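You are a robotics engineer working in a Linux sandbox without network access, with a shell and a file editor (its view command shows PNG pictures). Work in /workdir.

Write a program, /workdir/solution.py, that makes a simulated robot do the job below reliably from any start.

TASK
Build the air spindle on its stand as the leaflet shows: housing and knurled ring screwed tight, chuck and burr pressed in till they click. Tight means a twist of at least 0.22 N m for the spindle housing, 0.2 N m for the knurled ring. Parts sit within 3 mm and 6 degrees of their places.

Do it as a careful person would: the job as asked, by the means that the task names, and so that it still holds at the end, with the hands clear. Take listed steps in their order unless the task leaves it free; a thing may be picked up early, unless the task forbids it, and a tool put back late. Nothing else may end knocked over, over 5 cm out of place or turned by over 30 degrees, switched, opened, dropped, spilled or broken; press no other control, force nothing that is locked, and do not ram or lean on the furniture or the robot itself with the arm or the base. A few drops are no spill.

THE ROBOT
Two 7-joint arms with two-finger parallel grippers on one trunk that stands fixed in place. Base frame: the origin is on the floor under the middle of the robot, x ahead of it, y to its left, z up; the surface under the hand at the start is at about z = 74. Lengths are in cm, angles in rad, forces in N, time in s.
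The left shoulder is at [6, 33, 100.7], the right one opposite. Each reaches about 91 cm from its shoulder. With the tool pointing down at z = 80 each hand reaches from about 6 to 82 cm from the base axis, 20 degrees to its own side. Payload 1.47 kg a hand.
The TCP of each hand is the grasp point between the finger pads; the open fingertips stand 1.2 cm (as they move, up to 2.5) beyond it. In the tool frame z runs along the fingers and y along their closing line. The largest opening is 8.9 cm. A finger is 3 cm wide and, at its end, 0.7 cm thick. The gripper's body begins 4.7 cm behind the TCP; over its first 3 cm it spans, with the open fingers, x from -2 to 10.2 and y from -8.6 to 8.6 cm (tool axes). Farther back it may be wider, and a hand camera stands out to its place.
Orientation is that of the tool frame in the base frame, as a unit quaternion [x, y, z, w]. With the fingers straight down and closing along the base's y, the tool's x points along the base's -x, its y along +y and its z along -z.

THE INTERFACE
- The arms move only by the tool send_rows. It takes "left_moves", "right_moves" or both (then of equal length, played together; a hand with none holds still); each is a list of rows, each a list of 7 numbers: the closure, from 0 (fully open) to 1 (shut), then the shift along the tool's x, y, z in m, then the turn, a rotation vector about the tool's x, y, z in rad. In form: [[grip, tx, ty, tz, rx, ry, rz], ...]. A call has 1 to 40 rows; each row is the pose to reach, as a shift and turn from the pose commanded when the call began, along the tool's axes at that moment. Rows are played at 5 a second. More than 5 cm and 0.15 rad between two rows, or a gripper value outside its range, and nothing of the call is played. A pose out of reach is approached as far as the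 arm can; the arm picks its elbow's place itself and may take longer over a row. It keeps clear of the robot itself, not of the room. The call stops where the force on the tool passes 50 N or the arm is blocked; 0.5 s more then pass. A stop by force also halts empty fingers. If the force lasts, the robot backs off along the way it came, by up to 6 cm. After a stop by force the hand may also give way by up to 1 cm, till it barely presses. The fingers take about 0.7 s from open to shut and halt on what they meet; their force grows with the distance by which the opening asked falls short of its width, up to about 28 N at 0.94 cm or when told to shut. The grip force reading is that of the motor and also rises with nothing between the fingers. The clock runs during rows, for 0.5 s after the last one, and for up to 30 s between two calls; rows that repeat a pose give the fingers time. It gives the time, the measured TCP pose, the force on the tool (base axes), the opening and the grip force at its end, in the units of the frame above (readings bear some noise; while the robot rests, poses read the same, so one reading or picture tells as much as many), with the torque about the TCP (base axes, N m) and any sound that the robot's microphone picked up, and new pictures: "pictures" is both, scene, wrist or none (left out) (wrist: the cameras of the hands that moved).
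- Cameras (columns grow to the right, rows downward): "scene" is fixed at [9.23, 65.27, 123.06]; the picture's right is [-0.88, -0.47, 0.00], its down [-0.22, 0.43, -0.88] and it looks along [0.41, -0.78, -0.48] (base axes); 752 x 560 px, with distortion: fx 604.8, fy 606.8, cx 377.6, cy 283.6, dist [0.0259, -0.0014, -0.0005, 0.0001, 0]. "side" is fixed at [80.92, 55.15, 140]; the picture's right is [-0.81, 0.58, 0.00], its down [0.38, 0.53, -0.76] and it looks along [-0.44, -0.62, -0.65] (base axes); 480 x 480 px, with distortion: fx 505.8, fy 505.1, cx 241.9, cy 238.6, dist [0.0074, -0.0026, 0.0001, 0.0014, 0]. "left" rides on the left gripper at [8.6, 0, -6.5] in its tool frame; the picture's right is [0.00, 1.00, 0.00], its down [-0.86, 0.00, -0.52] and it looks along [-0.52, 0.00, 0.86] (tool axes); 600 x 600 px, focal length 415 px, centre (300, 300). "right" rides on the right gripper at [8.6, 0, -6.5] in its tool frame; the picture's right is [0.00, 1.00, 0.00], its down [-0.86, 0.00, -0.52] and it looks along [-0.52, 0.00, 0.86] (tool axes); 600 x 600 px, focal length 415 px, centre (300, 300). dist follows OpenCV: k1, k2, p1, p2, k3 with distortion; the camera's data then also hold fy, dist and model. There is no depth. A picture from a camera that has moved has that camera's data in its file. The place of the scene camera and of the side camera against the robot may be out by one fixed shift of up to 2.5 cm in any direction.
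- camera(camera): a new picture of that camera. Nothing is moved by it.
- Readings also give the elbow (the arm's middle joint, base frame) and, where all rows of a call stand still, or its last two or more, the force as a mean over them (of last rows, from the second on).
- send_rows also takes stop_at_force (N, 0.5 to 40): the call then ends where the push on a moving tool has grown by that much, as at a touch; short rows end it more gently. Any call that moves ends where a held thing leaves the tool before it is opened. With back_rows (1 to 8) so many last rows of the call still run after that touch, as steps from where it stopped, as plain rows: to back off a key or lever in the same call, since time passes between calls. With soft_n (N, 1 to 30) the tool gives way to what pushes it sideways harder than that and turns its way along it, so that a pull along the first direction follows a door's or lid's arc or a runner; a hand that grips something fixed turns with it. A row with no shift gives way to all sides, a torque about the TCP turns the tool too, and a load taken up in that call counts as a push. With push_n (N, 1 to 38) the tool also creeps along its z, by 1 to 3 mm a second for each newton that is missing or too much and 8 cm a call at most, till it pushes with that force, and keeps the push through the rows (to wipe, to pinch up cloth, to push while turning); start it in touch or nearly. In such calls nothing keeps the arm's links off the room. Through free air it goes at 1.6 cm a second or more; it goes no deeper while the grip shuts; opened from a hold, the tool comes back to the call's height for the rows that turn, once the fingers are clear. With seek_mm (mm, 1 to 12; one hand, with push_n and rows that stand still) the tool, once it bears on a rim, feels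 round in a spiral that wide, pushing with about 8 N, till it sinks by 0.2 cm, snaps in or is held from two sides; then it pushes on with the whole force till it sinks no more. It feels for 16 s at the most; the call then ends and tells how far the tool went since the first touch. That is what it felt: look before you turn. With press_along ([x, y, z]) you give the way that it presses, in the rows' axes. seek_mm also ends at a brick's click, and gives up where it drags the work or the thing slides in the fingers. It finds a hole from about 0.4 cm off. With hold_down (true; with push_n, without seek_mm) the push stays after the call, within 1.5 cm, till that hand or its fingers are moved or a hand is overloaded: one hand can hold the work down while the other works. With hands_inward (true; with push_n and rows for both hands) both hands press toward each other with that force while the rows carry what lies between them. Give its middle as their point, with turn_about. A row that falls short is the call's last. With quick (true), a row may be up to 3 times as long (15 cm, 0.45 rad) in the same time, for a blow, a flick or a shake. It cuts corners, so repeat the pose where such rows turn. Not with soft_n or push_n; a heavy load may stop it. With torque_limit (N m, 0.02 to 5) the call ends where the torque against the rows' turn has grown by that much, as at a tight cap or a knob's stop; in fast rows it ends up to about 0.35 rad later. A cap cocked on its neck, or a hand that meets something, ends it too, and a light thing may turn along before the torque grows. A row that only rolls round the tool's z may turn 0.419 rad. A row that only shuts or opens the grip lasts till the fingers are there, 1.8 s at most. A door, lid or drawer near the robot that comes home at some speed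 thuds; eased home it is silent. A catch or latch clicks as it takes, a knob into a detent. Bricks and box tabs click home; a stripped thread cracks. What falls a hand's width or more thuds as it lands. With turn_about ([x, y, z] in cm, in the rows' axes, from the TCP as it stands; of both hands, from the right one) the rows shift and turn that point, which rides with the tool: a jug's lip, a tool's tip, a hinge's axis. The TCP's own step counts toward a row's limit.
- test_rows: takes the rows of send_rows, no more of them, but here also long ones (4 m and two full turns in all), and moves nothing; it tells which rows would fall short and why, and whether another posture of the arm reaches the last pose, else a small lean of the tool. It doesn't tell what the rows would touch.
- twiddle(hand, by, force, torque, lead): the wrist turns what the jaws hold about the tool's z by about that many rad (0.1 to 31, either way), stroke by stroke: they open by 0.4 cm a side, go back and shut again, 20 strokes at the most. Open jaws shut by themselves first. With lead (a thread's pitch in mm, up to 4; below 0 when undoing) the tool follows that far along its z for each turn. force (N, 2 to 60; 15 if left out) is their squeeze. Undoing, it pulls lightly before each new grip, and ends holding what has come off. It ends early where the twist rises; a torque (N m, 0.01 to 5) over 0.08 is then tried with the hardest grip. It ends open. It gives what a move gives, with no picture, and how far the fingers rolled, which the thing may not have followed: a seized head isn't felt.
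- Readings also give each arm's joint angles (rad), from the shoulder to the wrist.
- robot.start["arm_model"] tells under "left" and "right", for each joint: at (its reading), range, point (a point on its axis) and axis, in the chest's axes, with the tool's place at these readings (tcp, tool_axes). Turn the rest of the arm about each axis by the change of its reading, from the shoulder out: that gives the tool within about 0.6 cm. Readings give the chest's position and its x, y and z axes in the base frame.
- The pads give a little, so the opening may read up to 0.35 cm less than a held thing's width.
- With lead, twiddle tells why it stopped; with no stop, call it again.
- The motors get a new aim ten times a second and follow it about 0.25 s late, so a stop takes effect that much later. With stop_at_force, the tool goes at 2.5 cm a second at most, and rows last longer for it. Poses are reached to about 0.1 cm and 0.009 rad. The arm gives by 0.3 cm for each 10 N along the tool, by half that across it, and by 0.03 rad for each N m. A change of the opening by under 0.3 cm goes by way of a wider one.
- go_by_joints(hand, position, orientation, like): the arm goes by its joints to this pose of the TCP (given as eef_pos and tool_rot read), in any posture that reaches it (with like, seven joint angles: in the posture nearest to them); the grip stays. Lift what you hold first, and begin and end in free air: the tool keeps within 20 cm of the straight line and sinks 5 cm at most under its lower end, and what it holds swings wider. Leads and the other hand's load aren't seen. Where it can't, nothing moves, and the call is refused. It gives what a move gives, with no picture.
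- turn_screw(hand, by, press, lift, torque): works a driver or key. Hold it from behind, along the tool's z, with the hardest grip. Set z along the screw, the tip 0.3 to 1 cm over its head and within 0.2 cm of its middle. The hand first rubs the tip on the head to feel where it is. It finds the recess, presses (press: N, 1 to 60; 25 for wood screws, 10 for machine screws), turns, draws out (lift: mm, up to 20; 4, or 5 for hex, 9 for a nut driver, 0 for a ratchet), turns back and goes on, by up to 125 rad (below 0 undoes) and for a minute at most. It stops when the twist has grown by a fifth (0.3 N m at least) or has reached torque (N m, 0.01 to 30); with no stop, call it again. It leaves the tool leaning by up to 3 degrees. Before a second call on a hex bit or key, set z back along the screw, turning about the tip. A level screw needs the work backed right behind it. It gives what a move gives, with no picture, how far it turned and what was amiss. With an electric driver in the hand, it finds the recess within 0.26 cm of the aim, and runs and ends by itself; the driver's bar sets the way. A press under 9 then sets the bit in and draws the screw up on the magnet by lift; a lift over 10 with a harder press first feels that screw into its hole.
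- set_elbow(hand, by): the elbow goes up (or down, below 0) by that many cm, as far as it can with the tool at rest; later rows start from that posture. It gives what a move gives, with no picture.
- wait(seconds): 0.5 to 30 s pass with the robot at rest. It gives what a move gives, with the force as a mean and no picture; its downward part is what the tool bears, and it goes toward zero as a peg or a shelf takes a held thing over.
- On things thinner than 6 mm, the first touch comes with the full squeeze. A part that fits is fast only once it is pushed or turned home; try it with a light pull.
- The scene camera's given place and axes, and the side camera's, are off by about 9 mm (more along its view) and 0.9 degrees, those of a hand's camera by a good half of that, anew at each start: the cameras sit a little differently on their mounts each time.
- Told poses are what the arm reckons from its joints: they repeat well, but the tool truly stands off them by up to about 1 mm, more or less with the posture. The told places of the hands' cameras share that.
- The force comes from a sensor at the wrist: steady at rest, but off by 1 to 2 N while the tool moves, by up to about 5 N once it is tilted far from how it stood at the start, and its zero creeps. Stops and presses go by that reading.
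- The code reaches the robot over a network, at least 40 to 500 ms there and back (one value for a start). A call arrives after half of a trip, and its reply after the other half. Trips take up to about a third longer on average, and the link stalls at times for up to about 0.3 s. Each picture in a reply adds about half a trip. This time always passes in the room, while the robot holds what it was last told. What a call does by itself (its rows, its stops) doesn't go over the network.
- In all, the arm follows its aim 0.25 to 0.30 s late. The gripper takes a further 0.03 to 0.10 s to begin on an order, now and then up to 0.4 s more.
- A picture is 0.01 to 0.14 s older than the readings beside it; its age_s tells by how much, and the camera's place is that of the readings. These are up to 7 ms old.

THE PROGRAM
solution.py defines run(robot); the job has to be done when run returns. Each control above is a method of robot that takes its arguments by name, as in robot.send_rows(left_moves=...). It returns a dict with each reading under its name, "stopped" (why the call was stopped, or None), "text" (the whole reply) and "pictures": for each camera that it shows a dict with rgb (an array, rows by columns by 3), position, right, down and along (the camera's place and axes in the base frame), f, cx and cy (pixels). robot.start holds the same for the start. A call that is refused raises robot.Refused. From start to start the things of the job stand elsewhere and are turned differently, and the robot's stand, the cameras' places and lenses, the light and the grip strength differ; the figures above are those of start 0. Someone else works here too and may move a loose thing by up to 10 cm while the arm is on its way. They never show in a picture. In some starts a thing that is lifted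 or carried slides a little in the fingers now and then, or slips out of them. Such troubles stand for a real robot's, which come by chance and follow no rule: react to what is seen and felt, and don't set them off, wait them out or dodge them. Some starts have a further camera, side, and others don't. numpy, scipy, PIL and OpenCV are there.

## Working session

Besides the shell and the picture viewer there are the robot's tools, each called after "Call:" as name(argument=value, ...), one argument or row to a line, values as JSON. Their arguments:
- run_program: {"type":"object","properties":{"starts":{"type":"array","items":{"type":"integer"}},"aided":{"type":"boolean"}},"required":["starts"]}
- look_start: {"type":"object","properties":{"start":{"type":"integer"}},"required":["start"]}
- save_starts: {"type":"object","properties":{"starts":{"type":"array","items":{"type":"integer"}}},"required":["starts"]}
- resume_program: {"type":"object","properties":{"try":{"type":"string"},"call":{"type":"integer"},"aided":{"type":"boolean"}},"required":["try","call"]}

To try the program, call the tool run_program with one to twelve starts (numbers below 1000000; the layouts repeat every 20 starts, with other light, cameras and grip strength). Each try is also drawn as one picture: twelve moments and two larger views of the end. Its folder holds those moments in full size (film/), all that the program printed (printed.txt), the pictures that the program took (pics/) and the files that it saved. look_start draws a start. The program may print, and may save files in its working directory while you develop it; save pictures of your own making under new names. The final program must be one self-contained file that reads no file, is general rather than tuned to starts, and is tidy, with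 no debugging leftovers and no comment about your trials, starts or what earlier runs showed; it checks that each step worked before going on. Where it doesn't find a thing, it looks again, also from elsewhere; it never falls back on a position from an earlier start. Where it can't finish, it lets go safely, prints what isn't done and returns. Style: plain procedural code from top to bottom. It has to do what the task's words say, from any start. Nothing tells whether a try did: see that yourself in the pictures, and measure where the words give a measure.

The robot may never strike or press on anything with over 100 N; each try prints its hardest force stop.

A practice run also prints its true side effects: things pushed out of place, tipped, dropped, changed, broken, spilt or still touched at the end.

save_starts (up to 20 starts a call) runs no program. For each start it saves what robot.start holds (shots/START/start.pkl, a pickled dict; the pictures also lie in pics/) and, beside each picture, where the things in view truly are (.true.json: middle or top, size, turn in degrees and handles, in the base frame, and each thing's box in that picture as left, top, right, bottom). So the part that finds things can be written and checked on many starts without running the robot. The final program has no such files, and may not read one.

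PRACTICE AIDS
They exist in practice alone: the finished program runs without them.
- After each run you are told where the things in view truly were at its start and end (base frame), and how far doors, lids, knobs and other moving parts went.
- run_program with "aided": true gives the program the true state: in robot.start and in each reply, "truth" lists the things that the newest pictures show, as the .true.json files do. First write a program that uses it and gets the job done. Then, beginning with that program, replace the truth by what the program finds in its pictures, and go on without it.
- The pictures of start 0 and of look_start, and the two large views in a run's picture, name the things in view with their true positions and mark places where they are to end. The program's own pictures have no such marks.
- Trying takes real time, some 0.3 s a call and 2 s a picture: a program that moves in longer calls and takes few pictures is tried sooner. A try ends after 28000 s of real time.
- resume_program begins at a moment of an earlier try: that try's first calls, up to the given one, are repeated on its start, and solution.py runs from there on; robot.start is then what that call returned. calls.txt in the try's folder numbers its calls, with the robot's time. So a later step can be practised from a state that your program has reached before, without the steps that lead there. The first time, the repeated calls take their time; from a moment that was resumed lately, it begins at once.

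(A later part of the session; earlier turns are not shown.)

```bash
cd /workdir; ls; wc -l src/*; cat build.sh
```

```text
base0.py
build.sh
dbg.py
dev.py
ed.py
env.sh
lg.sh
lst.py
m1.py
m2.py
mont.py
odd.py
off.py
ov.py
pics
pv.py
runs
shots
solution.py
src
start0
t1.py
t10.py
t11.py
t12.py
t13.py
t14.py
t15.py
t16.py
t17.py
t18.py
t19.py
t2.py
t20.py
t21.py
t22.py
t23.py
t24.py
t25.py
t26.py
t27.py
t28.py
t29.py
t3.py
t30.py
t4.py
t5.py
t6.py
t7.py
t8.py
t9.py
v
x_stress.py
   15 src/00_head.py
  124 src/10_parts.py
  161 src/20_edges.py
  152 src/30_shapes.py
  392 src/40_find.py
  246 src/50_move.py
   91 src/60_survey.py
  415 src/70_pick.py
  232 src/80_build.py
   75 src/90_run.py
 1903 total
#!/bin/sh
# build.sh [extra.py]  -> debug build;  build.sh final -> clean build
cd /workdir
if [ "$1" = final ]; then cat src/*.py | grep -v 'dbg(' > solution.py; else cat src/*.py dbg.py $1 > solution.py; fi
python3 -c "import solution"
```

```bash
cd /workdir; cat src/00_head.py src/10_parts.py src/20_edges.py
```

```text
"""Build the air spindle on its stand as the leaflet shows. Lengths are in cm, forces in N.

The hand cameras are calibrated on their own fingers. Parts and fixtures are found by fitting their outlines
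to the pictures. Each part is then picked, measured in the hand, set in by feel and checked in its place.
"""
import functools
import itertools

import cv2
import numpy as np
from numpy.linalg import norm
from scipy.spatial.transform import Rotation

cv2.setNumThreads(1)

# ---------------------------------------------------------------- the robot

HANDS = {"left": 1, "right": -1}
OPEN_GAP = 8.88
MOUNT = np.array([[0, -0.856, -0.517, 8.6], [1, 0, 0, 0], [0, -0.517, 0.856, -6.4], [0, 0, 0, 1]])
DOWN = np.diag([-1.0, 1.0, -1.0])
WRIST_LENGTH, WRIST_OFFSET, ARM_REACH = 24.7, 7.6, 63.2
ELBOW_UP = [-0.63, -0.5, 0.0, 2.5, 0.0, 1.15]
BENCH_Z = 74.0
TALLEST = 10.5

# ---------------------------------------------------------------- the parts
# profile: the section of a round part as (radius, height), from the foot round the outside to the bore.

ROTOR = [(0, 0), (0.38, 0), (0.495, 0.12), (0.495, 0.8), (1.69, 0.8), (1.69, 4.67), (0.495, 4.67), (0.495, 7.2),
         (0.36, 7.33), (0, 7.33)]
SHAPES = {
    "piston": dict(
        colour="brass", filled=0.45,
        profile=[(0, 0.03), (0.445, 0.03), (0.445, 0.9), (0.445, 1.08), (0.445, 1.94), (0, 1.94)]),
    "bronze plate": dict(
        colour="brass", profile=[(0, 0.03), (1.05, 0.03), (1.05, 1.63), (2.47, 1.63), (2.47, 2.41), (2.03, 2.42),
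                                 (2.03, 2.73), (1.43, 2.73), (1.34, 2.62), (1.34, 1.92), (0, 1.92)]),
    "bearing": dict(
        colour="red", filled=0.2, profile=[(0.57, 0.03), (0.75, 0.01), (1.09, 0.01), (1.27, 0.05), (1.27, 0.79),
                                           (1.09, 0.83), (0.75, 0.83), (0.57, 0.81)]),
    "rotor": dict(colour="steel", profile=ROTOR),
    "slots": dict(colour="steel", profile=ROTOR),
    "liner": dict(
        colour="blue", profile=[(1.87, 0.27), (2.15, 0.27), (2.15, 0.01), (2.48, 0.04), (2.48, 4.56), (2.15, 4.6),
                                (2.15, 4.34), (1.87, 4.34)]),
    "vane": dict(colour="fibre", size=(0.98, 0.3, 3.76)),
    "red plate": dict(
        colour="red", profile=[(0.58, 0), (2.05, 0), (2.05, 0.32), (2.48, 0.32), (2.48, 1.06), (1.43, 1.08),
                               (1.33, 0.99), (1.33, 0.6), (0.58, 0.6)]),
    "housing": dict(
        colour="green", profile=[(2.6, 0), (2.96, 0.04), (2.96, 8.9), (2.86, 9.0), (2.52, 9.0), (2.52, 9.74),
                                 (1.9, 9.78), (1.9, 8.98), (0.7, 8.98), (0.7, 8.5), (2.6, 8.5)]),
    "nose": dict(
        colour="olive", profile=[(0, 0.03), (1.74, 0.03), (1.74, 0.8), (1.2, 0.8), (1.2, 5.3), (1.02, 5.54),
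                                 (0.4, 5.54), (0.4, 6.63), (0, 6.63)]),
    "bellows": dict(
        colour="black", profile=[(1.9, 0), (2.46, 0), (2.46, 0.16), (2.2, 0.16), (1.36, 2.38), (1.28, 2.38)]),
    "ring": dict(
        colour="steel", profile=[(2.6, 0.02), (2.92, 0.05), (2.92, 1.34), (2.18, 1.38), (2.18, 1.15), (2.6, 1.15)]),
    "chuck": dict(
        colour="black", profile=[(0.45, 0.02), (0.87, 0.03), (0.89, 3.03), (0.36, 3.06), (0.36, 1.5), (0.45, 1.5)]),
    "burr": dict(
        colour="black", profile=[(0, 0), (0.29, 0), (0.29, 3.04), (0.55, 3.04), (0.33, 4.02), (0, 4.69)]),
    "base": dict(
        colour="black", profile=[(0, 1.2), (3.66, 1.2), (3.66, 1.58), (3.0, 1.6), (3.0, 4.0), (2.49, 4.0),
                                 (2.49, 4.94), (1.1, 4.9), (1.1, 2.9), (0, 2.9)]),
    "fitting": dict(colour="brass", profile=[(0, 0), (0.65, 0), (0.6, 2.6), (0, 2.6)]),
    "stand": dict(colour="steel", size=(9.91, 12.33, 1.2)),
    "long rack": dict(colour="wood", size=(3.6, 15.6, 2.0)),
    "short rack": dict(colour="wood", size=(4.85, 10.4, 2.2)),
    "leaflet": dict(colour="steel", size=(0.3, 42.0, 30.0)),
}
# How a standing part is taken: its width there, the height of the fingertips on it, and how far it sits off the
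# fingers' middle toward the camera. A vane sits at their edge, so that they pass the rotor's shaft.
GRIPS = {
    "piston": (0.9, 1.15, 0), "bronze plate": (5.0, 1.2, 0), "bearing": (2.6, 0.3, 0), "rotor": (3.4, 3.0, 0),
    "liner": (5.0, 2.8, 0), "vane": (0.3, 2.5, 1.05), "red plate": (5.0, 0.4, 0), "housing": (6.0, 5.6, 0),
    "nose": (2.4, 2.8, 0), "bellows": (4.2, 0.35, 0), "ring": (5.9, 0.3, 0), "chuck": (1.8, 1.5, 0),
    "burr": (1.1, 2.3, 0),
}
# How a fallen part is taken to be passed to the other hand: its width there, and how far from its foot the
# fingers may reach.
FOOT_GRIPS = {
    "piston": (0.9, 0.9), "bronze plate": (5.0, 2.45), "bearing": (2.6, 0.6), "rotor": (3.4, 2.7), "liner": (5.0, 2.5),
    "vane": (1.0, 2.2), "red plate": (5.0, 0.9), "housing": (6.0, 4.8), "nose": (3.5, 2.4), "bellows": (4.9, 1.0),
    "ring": (5.9, 1.1), "chuck": (1.8, 1.2), "burr": (0.6, 2.0),
}
# The height on a part at which it is pinched when it is only to be taken to a better place.
PINCH_HEIGHTS = {
    "piston": 1.0, "bronze plate": 2.0, "bearing": 0.45, "rotor": 3.4, "liner": 2.5, "vane": 2.0, "red plate": 0.7,
    "housing": 5.0, "nose": 3.7, "bellows": 0.6, "ring": 0.7, "chuck": 1.6, "burr": 3.0,
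}
# The leaflet's steps: the part, the height of its foot above the bench when it is home, that at which it comes
# to rest before it is screwed, and that of a face which stops the fingertips, so that it slides home by itself.
STEPS = [("piston", 4.0, 4.0, 5.0)] * 4 + [
    ("bronze plate", 4.38, 4.38, 0), ("bearing", 6.3, 6.3, 7.08), ("rotor", 6.35, 6.35, 0), ("liner", 6.78, 6.78, 0),
] + [("vane", 7.22, 7.22, 11.4)] * 4 + [
    ("red plate", 11.08, 11.08, 0), ("bearing", 11.68, 11.68, 12.18), ("housing", 4.03, 4.7, 0),
    ("nose", 13.04, 13.04, 0), ("bellows", 13.8, 13.8, 0), ("ring", 13.15, 13.49, 0), ("chuck", 18.62, 18.62, 0),
    ("burr", 20.26, 20.26, 0)]
SCREWED, CLICKED = ("housing", "ring"), ("chuck", "burr")
THREAD_PITCH_MM, TIGHT = 1.5, 0.3
COUNTS = {"housing": 1, "liner": 1, "red plate": 1, "bronze plate": 1, "bellows": 1, "bearing": 2, "ring": 1,
          "rotor": 1, "nose": 1, "chuck": 1, "piston": 4, "vane": 4, "burr": 1}
REVERSIBLE = ("piston", "bearing", "liner", "vane")
FLAT_ENDED = REVERSIBLE + ("red plate", "ring", "chuck")
WOBBLY = ("rotor", "vane", "nose", "burr")
PISTON_BORES = [(1.28, 1.28), (1.28, -1.28), (-1.28, 1.28), (-1.28, -1.28)]
VANE_CIRCLE, ROUNDING = 1.28, np.array([0.05, 0, 0.05])
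RACK_SLOTS = {"vane": ("long rack", (-5.4, -1.8, 1.8, 5.4), 0.78), "burr": ("short rack", (-2.5, 2.5), 1.1)}

# Ranges of log(red / green), log(green / blue) and log(brightness), each less that of the bench.
COLOURS = {
    "bench": ((-0.05, 0.05), (-0.06, 0.06), (-0.8, 0.6)),
    "brass": ((0.06, 0.45), (0.38, 3), (-1.6, 2)),
    "red": ((0.33, 3), (-0.25, 0.16), (-1.4, 2)),
    "blue": ((-3, -0.06), (-3, -0.12), (-2.2, 2)),
    "green": ((-3, -0.12), (0.0, 3), (-2.2, 2)),
    "fibre": ((0.33, 1.0), (0.14, 0.9), (-1.5, 2)),
    "olive": ((-0.07, 0.07), (0.05, 0.35), (-1.2, 2)),
    "steel": ((-0.1, 0.08), (-0.35, -0.04), (-1.4, 2)),
    "black": ((-0.2, 0.22), (-0.5, 0.22), (-5, -0.85)),
    "wood": ((0.11, 0.33), (0.08, 0.5), (-1.5, 2)),
}
GLARING_BRASS = ((-0.16, 0.2), (0.14, 3), (0.06, 2))

CERTAIN, CLEAR, SURE, LIKELY = 0.75, 0.5, 0.4, 0.2
RAY_STEPS = np.geomspace(0.05, 12, 36).astype(np.float32)[:, None]

# ---------------------------------------------------------------- what is known so far

readings, tool, closure, held = {}, {}, {hand: 0.0 for hand in HANDS}, {}
told_mount, mount_error = {hand: MOUNT for hand in HANDS}, {hand: np.zeros(6) for hand in HANDS}
bench_tint, sounds = {}, set()
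fixtures, loose, lost, built = [], [], [], []
mistaken, barred = [], []


# ---------------------------------------------------------------- poses and cameras

def frame(rot=None, pos=(0, 0, 0)):
    """A pose as a 4 x 4 matrix."""
    pose = np.eye(4)
    if rot is not None:
        pose[:3, :3] = rot
    pose[:3, 3] = pos
    return pose


def turn(axis, degrees):
    return Rotation.from_euler(axis, degrees, degrees=True).as_matrix()


def nudge(six):
    """The pose of a shift (three numbers) and a rotation vector (three more)."""
    return frame(cv2.Rodrigues(np.asarray(six[3:6], float))[0], six[:3])


def inverse(pose):
    return frame(pose[:3, :3].T, -pose[:3, :3].T @ pose[:3, 3])


def apply(pose, points):
    return np.asarray(points, float) @ pose[:3, :3].T + pose[:3, 3]


def shifted(pose, x=0.0, y=0.0, z=0.0):
    return frame(pose[:3, :3], pose[:3, 3] + (x, y, z))


def at_height(pose, z):
    return shifted(pose, z=z - pose[2, 3])


def rotvec(rot):
    return Rotation.from_matrix(rot[:3, :3]).as_rotvec()


def unit(vector):
    return np.asarray(vector, float) / np.maximum(norm(vector, axis=-1, keepdims=True), 1e-9)


def wrap(degrees, period=360.0):
    return (degrees + period / 2) % period - period / 2


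def pixels(view, points):
    """Where points given in the camera's frame fall in the picture."""
    return view["f"] * points[..., :2] / np.maximum(points[..., 2:], 0.5) + view["centre"]


def camera_of(view):
    return view["tool"] @ MOUNT @ nudge(mount_error[view["hand"]])


def project(view, points):
    return pixels(view, apply(inverse(camera_of(view)), points))


def on_level(view, uv, z):
    """The points at height z that are seen at the pixels uv."""
    camera = camera_of(view)
    flat = (np.asarray(uv, float) - view["centre"]) / view["f"]
    rays = np.concatenate([flat, np.ones_like(flat[..., :1])], -1) @ camera[:3, :3].T
    return camera[:3, 3] + rays * (z - camera[2, 3]) / np.minimum(rays[..., 2:], -0.05)


def sample(image, uv, smooth=True):
    """The image's values at an array of pixels; zero outside it."""
    grid = np.asarray(uv, np.float32)
    flat = grid if grid.ndim == 3 else grid.reshape(1, -1, 2)
    if flat.size == 0:
        return np.zeros(grid.shape[:-1] + image.shape[2:], image.dtype)
    values = cv2.remap(image, flat, None, cv2.INTER_LINEAR if smooth else cv2.INTER_NEAREST)
    return values.reshape(grid.shape[:-1] + image.shape[2:])


# ---------------------------------------------------------------- fitting outlines to pictures
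# An outline is an array with a point and its tangent in each row.

def circle(radius, z, x=0.0, y=0.0, step=0.12):
    angle = np.linspace(0, 2 * np.pi, int(np.clip(2 * np.pi * radius / step, 20, 96)), endpoint=False)
    cos, sin = np.cos(angle), np.sin(angle)
    return np.stack([x + radius * cos, y + radius * sin, z + 0 * cos, -sin, cos, 0 * cos], 1)


def line(start, end, step=0.12):
    start, end = np.asarray(start, float), np.asarray(end, float)
    count = int(np.clip(norm(end - start) / step, 1, 60))
    share = (np.arange(count)[:, None] + 0.5) / count
    return np.hstack([start + share * (end - start), np.tile(unit(end - start), (count, 1))])


def edges_across(view, uv, normals, reach):
    """Offsets and strengths of the three strongest edges along each normal, within reach pixels."""
    steps = np.arange(-np.ceil(reach) - 2, np.ceil(reach) + 2.1, 1.0)
    along = normals[:, ::-1] * (1, -1)
    colour = sum(sample(view["image"], (uv + k * along)[:, None] + steps[:, None] * normals[:, None])
                 for k in (-1.0, 0.0, 1.0)) / 3
    slope = norm(colour[:, 2:] - colour[:, :-2], axis=2)
    before, middle, after = slope[:, :-2], slope[:, 1:-1], slope[:, 2:]
    strength = np.where((middle >= before) & (middle > after), middle, 0.0)
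    offset = steps[2:-2] + np.clip(0.5 * (after - before) / np.maximum(2 * middle - before - after, 1e-6), -0.5, 0.5)
    best = np.argsort(-strength, axis=1)[:, :3]
    return np.take_along_axis(offset, best, 1), np.take_along_axis(strength, best, 1)


def trace(sight, values):
    """The outline's points that the picture can show: in the object's frame, as pixels, and their normals."""
    view, outline, place, mask = sight
    pose = place(values)
    points = outline(inverse(pose)[:3, 3])
    uv = pixels(view, apply(pose, points[:, :3]))
    normals = unit(pixels(view, apply(pose, points[:, :3] + 0.01 * points[:, 3:])) - uv)[:, ::-1] * (1, -1)
    shown = sample(mask, uv, False) > 0
    return points[shown, :3], uv[shown], normals[shown]


def fit(sights, values, spread, reaches):
    """Adjust the values till the outlines lie on the pictures' edges.

    A sight is (view, outline, place, mask): outline(eye) gives what is visible from a point of the object's
    frame, place(values) the object's pose in the camera's frame, and mask the pixels that may be used.
    Gives the values and, for each sight, the share of its outline that met an edge.
    """
    prior = np.array(values, float)
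    values, spread = prior.copy(), np.asarray(spread, float)
    shares = np.zeros(len(sights))
    for reach in reaches:
        slopes, offsets, strengths, owners = [], [], [], []
        for number, sight in enumerate(sights):
            view, _, place, _ = sight
            points, uv, normals = trace(sight, values)
            if len(points) < 8:
                continue
            moved = [pixels(view, apply(place(values + step), points)) for step in 1e-4 * np.eye(len(values))]
            slopes.append(((np.array(moved) - uv) * normals).sum(2).T / 1e-4)
            offset, strength = edges_across(view, uv, normals, reach)
            offsets.append(offset)
            strengths.append(strength / view["edge_floor"])
            owners.append(np.full(len(points), number))
        if not slopes:
            return values, np.zeros(len(sights))
        slopes, offsets, strengths, owners = map(np.concatenate, (slopes, offsets, strengths, owners))
        trust = np.where(strengths > 1, strengths / (strengths + 3), 0.0)
        change, rows = np.zeros(len(values)), np.arange(len(slopes))
        for width in np.geomspace(reach * 0.8, max(0.25 * reach, 0.6), 5):
            misses = offsets - (slopes @ change)[:, None]
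            weights = trust / (1 + (misses / width) ** 2) ** 2
            choice = weights.argmax(1)
            weight = weights[rows, choice] / (2 * width) ** 2
            change = np.linalg.solve(slopes.T @ (weight[:, None] * slopes) + np.diag(spread ** -2),
                                     slopes.T @ (weight * offsets[rows, choice]) + (prior - values) / spread ** 2)
        values += change
        met = ((np.abs(offsets - (slopes @ change)[:, None]) < 1.0) & (strengths > 1)).any(1)
        shares = np.bincount(owners, met, len(sights)) / np.maximum(np.bincount(owners, None, len(sights)), 1)
    return values, shares
```

```bash
cd /workdir; cat src/30_shapes.py src/40_find.py
```

```text
# ---------------------------------------------------------------- shapes of things
# A thing is a dict with its kind and its pose. The origin lies in the middle of its foot, with z upward.

def box_corners(low, high):
    return np.array([(x, y, z) for x in (low[0], high[0]) for y in (low[1], high[1]) for z in (low[2], high[2])], float)


def bounds(kind):
    shape = SHAPES[kind]
    if "size" in shape:
        x, y, z = shape["size"]
        return np.array([-x / 2, -y / 2, 0]), np.array([x / 2, y / 2, z])
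    radius, top = np.max(shape["profile"], axis=0)
    return np.array([-radius, -radius, 0]), np.array([radius, radius, top])


def length_of(kind):
    return bounds(kind)[1][2]


def radius_of(kind):
    return bounds(kind)[1][0]


def middle_of(thing):
    return apply(thing["pose"], (0, 0, length_of(thing["kind"]) / 2))


def bottom_of(thing):
    return apply(thing["pose"], skin_of(thing["kind"], 0.45))[:, 2].min()


@functools.cache
def section_of(kind):
    """The section of a round part, drawn at 100 pixels a centimetre and a little too thin."""
    image = np.zeros((1100, 400), np.uint8)
    cv2.fillPoly(image, [np.int32(np.array(SHAPES[kind]["profile"]) * 100 + (0, 50))], 1)
    return cv2.erode(image, np.ones((5, 5), np.uint8))


def inside(kind, points):
    if "size" in SHAPES[kind]:
        low, high = bounds(kind)
        margin = ROUNDING * (kind == "vane") + 0.005
        return ((points > low + margin) & (points < high - margin)).all(-1)
    place = np.stack([np.hypot(points[..., 0], points[..., 1]) * 100, points[..., 2] * 100 + 50], -1)
    return sample(section_of(kind), place, False) > 0


def hidden(kind, points, eye):
    """Which of the points the thing hides from the eye, all in the thing's frame."""
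    rays = unit(eye - points).astype(np.float32)
    return inside(kind, points.astype(np.float32)[:, None] + rays[:, None] * RAY_STEPS).any(1)


@functools.cache
def rims_of(kind, step):
    """The edges of a thing that are the same from all sides."""
    shape = SHAPES[kind]
    if "size" in shape:
        corners = box_corners(*bounds(kind))
        rounded = corners - (kind == "vane") * np.sign(corners - corners.mean(0)) * ROUNDING
        rims = [line(*(rounded if a ^ b == 2 else corners)[[a, b]], step / 3 if kind == "vane" and a ^ b == 2 else step)
                for a in range(8) for b in range(a) if a ^ b in (1, 2, 4)]
    else:
        rims = [circle(radius, z, step=step) for radius, z in shape["profile"] if radius > 0]
    if kind == "base":
        rims += [circle(0.473, 4.9, x, y, step) for x, y in PISTON_BORES]
    if kind == "slots":
        slot = np.array([(1.67, 0.2, 4.67), (0.67, 0.2, 4.67), (0.67, -0.2, 4.67), (1.67, -0.2, 4.67)])
        rims += [line(*slot[k:k + 2] @ turn("z", yaw), 0.04) for k in range(3) for yaw in range(0, 360, 90)]
    return np.vstack(rims)


def outline_of(kind, eye, step=0.12):
    """The rims and flanks of a thing that show from a point of its own frame."""
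    pieces = [rims_of(kind, step)]
    profile = SHAPES[kind].get("profile", [])
    bearing, distance = np.arctan2(eye[1], eye[0]), max(np.hypot(eye[0], eye[1]), 1e-6)
    for (r0, z0), (r1, z1) in zip(profile, profile[1:]):
        cosine = (r0 + (r1 - r0) / (z1 - z0) * (eye[2] - z0)) / distance if z1 - z0 > 0.15 else 1.0
        if abs(cosine) < 1:
            for angle in (bearing + np.arccos(cosine), bearing - np.arccos(cosine)):
                cos, sin = np.cos(angle), np.sin(angle)
                pieces.append(line((r0 * cos, r0 * sin, z0), (r1 * cos, r1 * sin, z1), step))
    points = np.vstack(pieces)
    return points[~hidden(kind, points[:, :3], eye)]


@functools.cache
def skin_of(kind, step):
    """Points all over the thing's surface."""
    shape = SHAPES[kind]
    if "size" in shape:
        low, high = bounds(kind)
        grid = np.stack(np.meshgrid(*[np.linspace(a, b, int(np.ceil((b - a) / step)) + 1)
                                      for a, b in zip(low, high)]), -1).reshape(-1, 3)
        return grid[~inside(kind, grid)]
    corners = np.array(shape["profile"], float)
    rings = [point for a, b in zip(corners, np.roll(corners, -1, 0)) if a[0] + b[0] > 0
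             for point in np.linspace(a, b, int(np.ceil(norm(b - a) / step)), endpoint=False)]
    return np.vstack([circle(radius, z, step=step)[:, :3] for radius, z in rings])


def lumps_of(kind):
    """Convex lumps, as clouds of points, that together cover the thing."""
    profile = SHAPES[kind].get("profile")
    if profile is None:
        return [box_corners(*bounds(kind))]
    return [np.vstack([circle(*a, step=0.5), circle(*b, step=0.5)])[:, :3]
            for a, b in zip(profile, profile[1:]) if b[1] - a[1] > 0.15]


def shadow(view, lumps, margin=0):
    """The pixels covered by convex lumps that are given in the base frame."""
    mask = np.zeros(view["image"].shape[:2], np.uint8)
    for lump in lumps:
        hull = cv2.convexHull(np.int32(np.clip(project(view, lump), -3000, 3000) * 8))
        cv2.fillConvexPoly(mask, hull, 1, shift=3)
        if margin:
            cv2.polylines(mask, [hull], True, 1, 2 * margin, shift=3)
    return mask


def shadow_of(view, things, margin=0):
    return shadow(view, [apply(thing["pose"], lump) for thing in things for lump in lumps_of(thing["kind"])], margin)


def tip_reach(gap):
    """How far the fingertips stand beyond the TCP: the fingers swing on parallel links."""
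    return np.sqrt(5.5 ** 2 - (gap / 2 - 0.9) ** 2) - 3.0


def finger_outline(gap):
    """The straight edges of both fingers that stand against the background in the hand's own camera."""
    edges = [((1.55, 0.27, -0.115), (1.55, 0.62, -0.115), 0.025), ((1.15, 0.011, -0.097), (-1.15, 0.011, -0.097), 0.09),
             ((-1.414, 0.011, -0.45), (-1.414, 0.011, -2.9), 0.1), ((1.649, 0.69, -0.4), (1.649, 0.69, -1.4), 0.07),
             ((0.845, 1.39, -1.6), (0.845, 1.39, -3.2), 0.09)]
    one = np.vstack([line(*edge) for edge in edges]) + (0, gap / 2, tip_reach(gap) - 0.1, 0, 0, 0)
    return np.vstack([one, one * (1, -1, 1, 1, -1, 1)])


def finger_lumps(gap):
    half, tip = gap / 2, tip_reach(gap)
    joint = box_corners((-1.6, half + 0.2, tip - 5.2), (1.6, half + 1.75, tip - 3.5))
    lumps = [box_corners((-1.45, half, tip - 3.9), (1.45, half + 0.2, tip - 0.1)),
             box_corners((-1.6, half + 0.2, tip - 3.9), (1.6, half + 0.7, tip)),
             box_corners((-0.9, half + 0.7, tip - 3.9), (0.9, half + 1.4, tip - 1.1)),
             np.vstack([joint, box_corners((-1.6, half + 2.6, -8.0), (1.6, half + 4.9, -6.4))])]
    return lumps + [lump * (1, -1, 1) for lump in lumps]


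# ---------------------------------------------------------------- finding things

def make_view(hand, picture, gap):
    """A hand camera's picture with what is drawn from it: edges, their directions and colours."""
    axes = Rotation.from_matrix(np.array([picture["right"], picture["down"], picture["along"]]).T).as_matrix()
    image = cv2.GaussianBlur(np.asarray(picture["rgb"], np.float32), (0, 0), 0.7)
    view = dict(hand=hand, gap=gap, image=image, f=picture["f"], centre=np.array([picture["cx"], picture["cy"]]) - 0.5,
                tool=frame(axes, picture["position"]) @ inverse(told_mount[hand]))
    dx, dy = cv2.Sobel(image, -1, 1, 0, scale=0.25), cv2.Sobel(image, -1, 0, 1, scale=0.25)
    xx, yy, xy = (cv2.transform(product, np.ones((1, 3))) for product in (dx * dx, dy * dy, dx * dy))
    view["edge_floor"] = 3.0 + 2.2 * np.sqrt(np.median((xx + yy)[::5, ::5]))
    grain = np.dstack([xx - yy, 2 * xy]) / (xx + yy + np.float32(2 * view["edge_floor"] ** 2))[..., None]
    view["grain"] = cv2.GaussianBlur(grain, (0, 0), 1.6)[::2, ::2].copy()
    view["whole"] = np.pad(np.ones(np.subtract(image.shape[:2], 8), np.uint8), 4)
    mask_fingers(view)

    logs = np.log(cv2.GaussianBlur(image, (0, 0), 0.7) + 8)
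    tint = cv2.transform(logs, np.array([[1, -1, 0], [0, 1, -1], [0.5, 0.3, 0.2]]))
    plain = tint[::4, ::4][((xx + yy < view["edge_floor"] ** 2) & (view["free"] > 0))[::4, ::4]]
    usual = bench_tint.get(hand, np.median(plain, axis=0))
    alike = plain[(np.abs(plain - usual) < (0.06, 0.07, 0.7)).all(1)]
    view["bench"] = np.median(alike, axis=0) if len(alike) > 500 else usual
    view["colours"] = np.zeros(image.shape[:2], np.uint16)
    for colour, ranges in [*COLOURS.items(), ("brass", GLARING_BRASS)]:
        low, high = np.array(ranges, float).T + view["bench"]
        view["colours"] |= (cv2.inRange(tint, low, high) > 0).astype(np.uint16) << list(COLOURS).index(colour)
    return view


def mask_fingers(view):
    view["free"] = view["whole"] & ~shadow(view, [apply(view["tool"], lump) for lump in finger_lumps(view["gap"])], 3)


def coloured(view, colour):
    return (view["colours"] >> list(COLOURS).index(colour)).astype(np.uint8) & view["free"]


def calibrate(hand, views):
    """Find how the hand's camera sits on its mount from where it sees the fingers."""
    def place(values):
        return inverse(MOUNT @ nudge(values))

    sights = [(view, lambda eye, gap=view["gap"]: finger_outline(gap), place, view["whole"]) for view in views]
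    shifts = np.mgrid[-1.8:1.81:0.15, -1.8:1.81:0.15, -2.6:2.61:0.2].reshape(3, -1).T
    contrast = 0
    for sight in sights[-2:]:
        points, _, normals = (array[::4] for array in trace(sight, np.zeros(6)))
        uv = pixels(sight[0], apply(inverse(MOUNT), points) - shifts[:, None])
        grey = np.minimum(sight[0]["image"].mean(2), 70)
        contrast = contrast + np.abs(sample(grey, uv + 4 * normals) - sample(grey, uv - 4 * normals)).mean(1)
    mount_error[hand], shares = fit(sights, [*shifts[contrast.argmax()], 0, 0, 0], [1, 1, 1, 0.02, 0.02, 0.02],
                                    (8, 5, 3, 2, 2))
    for view in views:
        mask_fingers(view)
    return shares.max() > 0.7


def in_the_way(thing, eye, others):
    """Those of the others that may hide some of the thing from the eye."""
    middle, found = middle_of(thing), []
    for other in others:
        if other is not thing and other["kind"] != "leaflet":
            ray = apply(inverse(other["pose"]), middle + np.linspace(0, 15, 16)[:, None] * unit(eye - middle))
            low, high = bounds(other["kind"])
            size = max(radius_of(thing["kind"]), length_of(thing["kind"]) / 2)
            if norm(ray - np.clip(ray, low, high), axis=1).min() < size:
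                found.append(other)
    return found


def seen_outline(thing, eye, others, step):
    """The thing's outline in the base frame, less what the others hide."""
    pose = thing["pose"]
    local = outline_of(thing["kind"], apply(inverse(pose), eye), step)
    points = np.hstack([apply(pose, local[:, :3]), local[:, 3:] @ pose[:3, :3].T])
    for other in in_the_way(thing, eye, others):
        back = inverse(other["pose"])
        points = points[~hidden(other["kind"], apply(back, points[:, :3]), apply(back, eye))]
    return points


def spacing(view, thing):
    return 0.12 if norm(camera_of(view)[:3, 3] - middle_of(thing)) < 24 or radius_of(thing["kind"]) < 1 else 0.3


def correction(things, views, spread, reaches, others):
    """The motion that takes the things, all together, onto the pictures' edges, and the share of their outline that met one.

    spread tells how far they may shift along the base's axes, and turn about them through the first one's middle.
    """
    pivot = frame(pos=middle_of(things[0]))
    sights = []
    for view in views:
        camera = camera_of(view)
        outline = np.vstack([seen_outline(thing, camera[:3, 3], others, spacing(view, thing)) for thing in things])
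        sights.append((view, lambda eye, outline=outline - (*pivot[:3, 3], 0, 0, 0): outline,
                       lambda values, base=inverse(camera) @ pivot: base @ nudge(values), view["free"]))
    values, shares = fit(sights, np.zeros(6), np.maximum(spread, 1e-5), reaches)
    return pivot @ nudge(values) @ inverse(pivot), shares.mean()


def refine(thing, views, spread, reaches=(5, 3, 2), others=None):
    motion, share = correction([thing], views, spread, reaches, fixtures + loose + built if others is None else others)
    return dict(thing, pose=motion @ thing["pose"], share=share)


def sweep(thing, views, shifts, others=()):
    """The thing at that one of the shifts where its outline runs best along the pictures' edges."""
    total = np.zeros(len(shifts))
    for view in views:
        points = seen_outline(thing, camera_of(view)[:3, 3], others, spacing(view, thing))
        points = points[::len(points) // 120 + 1]
        if len(points):
            nx, ny = unit(project(view, points[:, :3] + 0.01 * points[:, 3:]) - project(view, points[:, :3])).T
            uv = project(view, points[:, :3] + shifts[:, None])
            along = (sample(view["grain"], uv / 2) * np.stack([ny * ny - nx * nx, -2 * nx * ny], 1)).sum(2)
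            total += (along * sample(view["free"], uv, False)).mean(1) / len(views)
    return dict(thing, pose=shifted(thing["pose"], *shifts[total.argmax()]), score=total.max())


def grid(reach, step, heights=(0.0,)):
    side = np.arange(-reach, reach + step / 2, step)
    return np.stack(np.meshgrid(side, side, heights), -1).reshape(-1, 3)


def colour_match(thing, views):
    """From 0 to 1: how well the thing's colour fills its place in the pictures and ends there."""
    matches = []
    for view in views:
        body, colour = shadow_of(view, [thing]), coloured(view, SHAPES[thing["kind"]]["colour"])
        around = shadow_of(view, [thing], 6) & ~shadow_of(view, [thing], 3) & view["free"]
        filled = cv2.countNonZero(body & colour) / max(cv2.countNonZero(body & view["free"]), 1)
        spilt = cv2.countNonZero(around & colour) / max(cv2.countNonZero(around), 1)
        matches.append(min(1.0, filled / SHAPES[thing["kind"]].get("filled", 0.6)) * (1 - spilt))
    return np.mean(matches)


def presence(thing, view, others):
    """From 0 to 1: how much of what the others leave in sight of the thing has its colour."""
    eye = camera_of(view)[:3, 3]
    points = apply(thing["pose"], skin_of(thing["kind"], min(0.4, radius_of(thing["kind"]) / 6)))
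    for other in [thing] + in_the_way(thing, eye, others):
        back = inverse(other["pose"])
        points = points[~hidden(other["kind"], apply(back, points), apply(back, eye))]
    uv = project(view, points)
    filled = sample(coloured(view, SHAPES[thing["kind"]]["colour"]), uv, False).sum()
    return min(1.0, filled / max(sample(view["free"], uv, False).sum(), 5) / SHAPES[thing["kind"]].get("filled", 0.6))


def views_of(point, views, count=2):
    """The views that show the point best."""
    around = np.asarray(point) + grid(1.5, 1.5)
    usable = [view for view in views if sample(view["free"], project(view, around), False).all()]

    def badness(view):
        eye = camera_of(view)[:3, 3]
        tall = [thing for thing in loose + built if length_of(thing["kind"]) > 4 and norm(middle_of(thing) - point) > 3]
        covered = sum(hidden(thing["kind"], apply(inverse(thing["pose"]), around),
                             apply(inverse(thing["pose"]), eye)).mean() for thing in tall)
        return norm(eye - point) + 100 * covered

    usable.sort(key=badness)
    return [view for view in usable[:count] if badness(view) < badness(usable[0]) + 30]


@functools.cache
def resting_poses(kind):
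    """The poses in which the thing can rest on the bench, its middle over the origin; the upright ones first."""
    if "size" in SHAPES[kind]:
        leans = [np.eye(3)] + [turn("x", 90), turn("y", 90)] * (kind in COUNTS)
        rots = [turn("z", yaw) @ lean for lean in leans for yaw in range(0, 180, 10)]
    else:
        half = np.array(SHAPES[kind]["profile"], np.float32) - (0, length_of(kind) / 2)
        hull = cv2.convexHull(np.float32(np.vstack([half, half * (-1, 1)])))[:, 0]
        rots = [np.eye(3)]
        for a, b in zip(hull, np.roll(hull, -1, 0)):
            foot = a + (b - a) * -(a @ (b - a)) / ((b - a) @ (b - a))
            tilt = np.degrees(np.arctan2(foot[0], -foot[1]))
            if norm(b - a) > 1.4 and (foot - a) @ (b - foot) > 0:
                if 5 < tilt < 175:
                    rots += [turn("z", yaw) @ turn("y", tilt) for yaw in range(0, 180 if kind in REVERSIBLE else 360, 15)]
                elif abs(tilt) >= 175 and kind not in REVERSIBLE:
                    rots.append(turn("y", 180))
    return on_bench(kind, rots)


@functools.cache
def leaning_poses(kind):
    """Poses in which the thing may lean on something, in all directions, its middle over the origin."""
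    tilts = range(15, 91 if kind in REVERSIBLE else 166, 15)
    return on_bench(kind, [turn("z", yaw) @ turn("y", tilt) @ turn("z", spin) for tilt in tilts
                           for yaw in np.linspace(0, 360, int(4 + 18 * np.sin(np.radians(tilt))), endpoint=False)
                           for spin in ((0, 90) if kind == "vane" else (0,))])


def on_bench(kind, rots):
    middle = np.array([0, 0, length_of(kind) / 2])
    return [frame(rot, (0, 0, -((skin_of(kind, 0.3) - middle) @ rot[2]).min()) - rot @ middle) for rot in rots]


def upright(thing):
    return thing["pose"][2, 2] > 0.97


def levels_near(point, margin):
    """The heights of the bench and of the flat tops of the fixtures, the work and low parts at a place."""
    levels = {BENCH_Z}
    for thing in fixtures + built + [part for part in loose if length_of(part["kind"]) < 3]:
        high, profile = bounds(thing["kind"])[1], SHAPES[thing["kind"]].get("profile")
        local = apply(inverse(thing["pose"]), point)[:2]
        if upright(thing) and high[0] > 1 and (np.abs(local) < high[:2] + margin).all():
            tops = [high[2]] if profile is None else [
                z0 for (r0, z0), (r1, z1) in zip(profile, profile[1:])
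                if abs(z1 - z0) < 0.05 and r1 < r0 and r1 - margin < norm(local) < r0 + margin]
            levels |= {round(thing["pose"][2, 3] + top, 1) for top in tops}
    return levels


def spots_of(kind, views):
    """Patches of the kind's colour that nothing known explains, each as a place low on the bench and the way to the eye."""
    colour, spots = SHAPES[kind]["colour"], []
    known = [thing for thing in fixtures + loose + built
             if SHAPES[thing["kind"]]["colour"] == colour or thing["kind"] == "leaflet"]
    for view in views:
        _, labels, stats, _ = cv2.connectedComponentsWithStats(cv2.erode(coloured(view, "bench"), np.ones((5, 5))))
        bench = np.zeros_like(view["free"])
        if len(stats) > 1:
            widest = np.uint8(labels == 1 + stats[1:, cv2.CC_STAT_AREA].argmax())
            cv2.fillConvexPoly(bench, cv2.convexHull(cv2.findNonZero(widest)), 1)
        mask = coloured(view, colour) & bench & ~shadow_of(view, known, 3)
        mask = cv2.morphologyEx(mask, cv2.MORPH_OPEN, np.ones((2, 2), np.uint8))
        mask = cv2.morphologyEx(mask, cv2.MORPH_CLOSE, np.ones((7, 7), np.uint8))
        _, _, stats, centres = cv2.connectedComponentsWithStats(mask)
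        sides, eye = np.sort(np.subtract(*bounds(kind)[::-1])), camera_of(view)[:3, 3]
        for count, centre in zip(stats[1:, cv2.CC_STAT_AREA], centres[1:]):
            spot = on_level(view, centre, BENCH_Z + min(length_of(kind) / 2, radius_of(kind) * 1.5))
            area = count * (norm(eye - spot) / view["f"]) ** 2
            if 0.1 * sides[0] * sides[2] < area < 10 * sides[1] * sides[2] and norm(eye - spot) < 70:
                spots.append((abs(np.log(area / (0.8 * sides[1] * sides[2]))), spot, (eye - spot) / (eye - spot)[2]))
    apart = []
    for _, spot, ray in sorted(spots, key=lambda entry: entry[0]):
        if all(norm(spot - other) > 0.8 for other, _ in apart):
            apart.append((spot, ray))
    return apart[:8 + 3 * COUNTS.get(kind, 2)]


def judged(thing, views, spread, reaches=(4, 2)):
    thing = refine(thing, views, spread, reaches)
    match = presence(thing, views[0], fixtures) if in_rack(thing) else colour_match(thing, views)
    return dict(thing, score=thing["share"] * match)


def best_at(kind, spot, poses, views, ray=(0, 0, 1), leeway=0.0):
    """The likeliest of the poses for a thing of this kind near the spot, or on something higher up the ray.

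    With leeway it may tilt by about so many radians.
    """
    reach = min(0.6 + 0.7 * max(radius_of(kind), length_of(kind) / 2), 2.8)
    levels = {BENCH_Z}
    if kind in COUNTS:
        levels |= {level for up in range(1, 17) for level in levels_near(spot + np.multiply(up, ray), 0.9)
                   if abs(level - BENCH_Z - up) < 0.8}
    tries = []
    for level in levels:
        shifts = grid(reach, 0.25 if leeway else 0.2 if reach > 1.5 else 0.15) + np.multiply(level - BENCH_Z, ray)
        tries += [dict(sweep(dict(kind=kind, pose=shifted(pose, *spot[:2], BENCH_Z)), views, shifts), level=level)
                  for pose in poses]
    tries.sort(key=lambda thing: -thing["score"])
    tries = [thing for thing in tries[:12] if thing["level"] in levels_near(middle_of(thing), 0.3 + 10 * leeway)] or tries
    reversed_ones = [thing for thing in tries[3:] if thing["pose"][:3, 2] @ tries[0]["pose"][:3, 2] < -0.8]
    spread = (1, 1, 0.03 + 5 * leeway if kind in COUNTS else 0.3, leeway, leeway, 0.2 * (len(poses) > 1))
    return max((judged(thing, views, spread, (5, 3, 2)) for thing in tries[:6 if leeway else 3] + reversed_ones[:2]),
               key=lambda thing: merit(thing) - clashes(thing))


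def clashes(thing):
    """Whether the thing would share its room with a known one, or lies where a closer look has shown none."""
    if any(thing["kind"] == other["kind"] and norm(middle_of(thing) - middle_of(other)) < 1 for other in mistaken):
        return thing["score"] < CERTAIN
    for other in fixtures + loose + built:
        apart = norm(middle_of(thing) - middle_of(other))
        if thing["kind"] == other["kind"] and apart < 1.8 * radius_of(thing["kind"]):
            return True
        if apart < 14 and not ("rack" in other["kind"] and in_rack(thing)):
            points = apply(inverse(other["pose"]) @ shifted(thing["pose"], z=0.12), skin_of(thing["kind"], 0.3))
            if inside(other["kind"], points).mean() > 0.1:
                return True
    return bottom_of(thing) < BENCH_Z - 0.6


def merit(thing):
    """A thing's score, with the benefit of the doubt for one that stands the right way up."""
    return thing["score"] * (1.0 if upright(thing) else 0.8 if thing["pose"][2, 2] < -0.97 else 0.95)


def rack_places(kind):
    """The poses in which things of this kind stand in their rack."""
    rack, slots, height = RACK_SLOTS.get(kind, (None, (), 0))
    return [thing["pose"] @ frame(pos=(0, y, BENCH_Z + height - thing["pose"][2, 3]))
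            for thing in fixtures if thing["kind"] == rack for y in slots]


def in_rack(thing):
    return any(norm(pose - thing["pose"]) < 0.6 for pose in rack_places(thing["kind"]))


def find(kind, count, views, known, least=LIKELY):
    """Add up to count things of this kind from the pictures to the known list."""
    def accept(score):
        for thing in sorted(candidates, key=merit, reverse=True):
            if len(found) < count and thing["score"] > score and not clashes(thing):
                found.append(thing)
                known.append(thing)

    found, candidates, spots = [], [], []
    for thing in [dict(kind=kind, pose=pose) for pose in rack_places(kind)]:
        if near := views_of(middle_of(thing), views):
            candidates.append(judged(thing, near, (0.1, 0.1, 0, 0, 0, 0)))
    accept(SURE)
    for standing in (True, False):
        poses = [pose for pose in resting_poses(kind) if (pose[2, 2] > 0.99) == standing]
        if poses and len(found) < count and (standing or kind in COUNTS):
            spots = [(best_at(kind, spot, poses, near, ray), spot, near, ray)
                     for spot, ray in spots_of(kind, views) if (near := views_of(spot, views))]
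            candidates += [entry[0] for entry in spots]
            accept(CERTAIN if kind == "piston" and standing else CLEAR if kind in COUNTS else SURE)
    if len(found) < count and kind in COUNTS:
        spots = [entry for entry in spots if not any(entry[0] is thing for thing in found)]
        for _, spot, near, ray in sorted(spots, key=lambda entry: -entry[0]["score"])[:2]:
            leaning = best_at(kind, spot, leaning_poses(kind), near, ray, 0.15)
            candidates.append(dict(leaning, score=leaning["score"] - 0.12))
    accept(least)
    return found


def forget(part):
    loose[:] = [thing for thing in loose if thing is not part]


def gone(thing, view):
    """Whether the picture shows bare bench where the thing should be."""
    eye = camera_of(view)[:3, 3]
    corners = project(view, apply(thing["pose"], box_corners(*bounds(thing["kind"]))))
    if norm(eye - middle_of(thing)) > 45 or sample(view["whole"], corners, False).mean() < 0.7:
        return False
    others = in_the_way(thing, eye, fixtures + loose + built) + [in_hand(hand) for hand in held]
    body = shadow_of(view, [thing])
    shown = body & view["free"] & ~shadow_of(view, others, 2)
    if cv2.countNonZero(shown) < max(0.3 * cv2.countNonZero(body), 60):
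        return False
    if cv2.countNonZero(shown & coloured(view, "bench")) < 0.4 * cv2.countNonZero(shown):
        return False
    return refine(sweep(thing, [view], grid(0.4, 0.1), others), [view], (0.1, 0.1, 0, 0, 0, 0), (3, 2))["share"] < 0.25


def review(view):
    """Follow up the loose parts that have left their places. Tells whether there were any."""
    moved = [thing for thing in loose if gone(thing, view)]
    for thing in moved:
        forget(thing)
        lost.append(thing)
        dbg("GONE", thing["kind"], middle_of(thing))
    return bool(moved)


def with_slots(rotor, view, others):
    """The rotor turned about its axis so that its x runs along one of the slots in the picture."""
    turned = [dict(kind="slots", pose=rotor["pose"] @ frame(turn("z", yaw))) for yaw in range(-45, 45, 3)]
    best = max((sweep(thing, [view], grid(0.1, 0.1), others) for thing in turned), key=lambda thing: thing["score"])
    return dict(refine(best, [view], (0.1, 0.1, 0, 0, 0, 0.1), (4, 3, 2, 2), others), kind="rotor")


def find_leaflet(views, stand):
    """The leaflet leans back behind the stand: find where the bench's colour ends round its border."""
    rim = np.vstack([line((0, -21, 0), (0, 21, 0), 1.0), line((0, 21, 0), (0, 21, 12), 1.0),
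                     line((0, -21, 12), (0, -21, 0), 1.0)])
    inward = np.cross((1, 0, 0), rim[:, 3:]) * 0.6
    maps = [np.float32(2.0 * coloured(view, "bench") - view["free"]) for view in views]
    best = (-np.inf, 0, stand[:3, 3] + (20, 0, 0.2))
    for yaws, shifts in ((np.arange(-30, 31, 4), grid(16, 0.8) * (0.5, 1, 1)), (np.arange(-3, 3.1, 0.5), grid(1, 0.2))):
        _, middle_yaw, middle = best
        for yaw in middle_yaw + yaws:
            pose, total = frame(turn("z", yaw) @ turn("y", 30), middle), 0
            for view, bench in zip(views, maps):
                outer, inner = (sample(bench, project(view, apply(pose, rim[:, :3] + side * inward) + shifts[:, None]))
                                for side in (-1, 1))
                total = total + (np.maximum(outer, 0) * np.maximum(-inner, 0)).sum(1)
            if total.max() > best[0]:
                best = (total.max(), yaw, middle + shifts[total.argmax()])
    return dict(kind="leaflet", pose=frame(turn("z", best[1]) @ turn("y", 30), best[2]), score=best[0] / len(rim))
```

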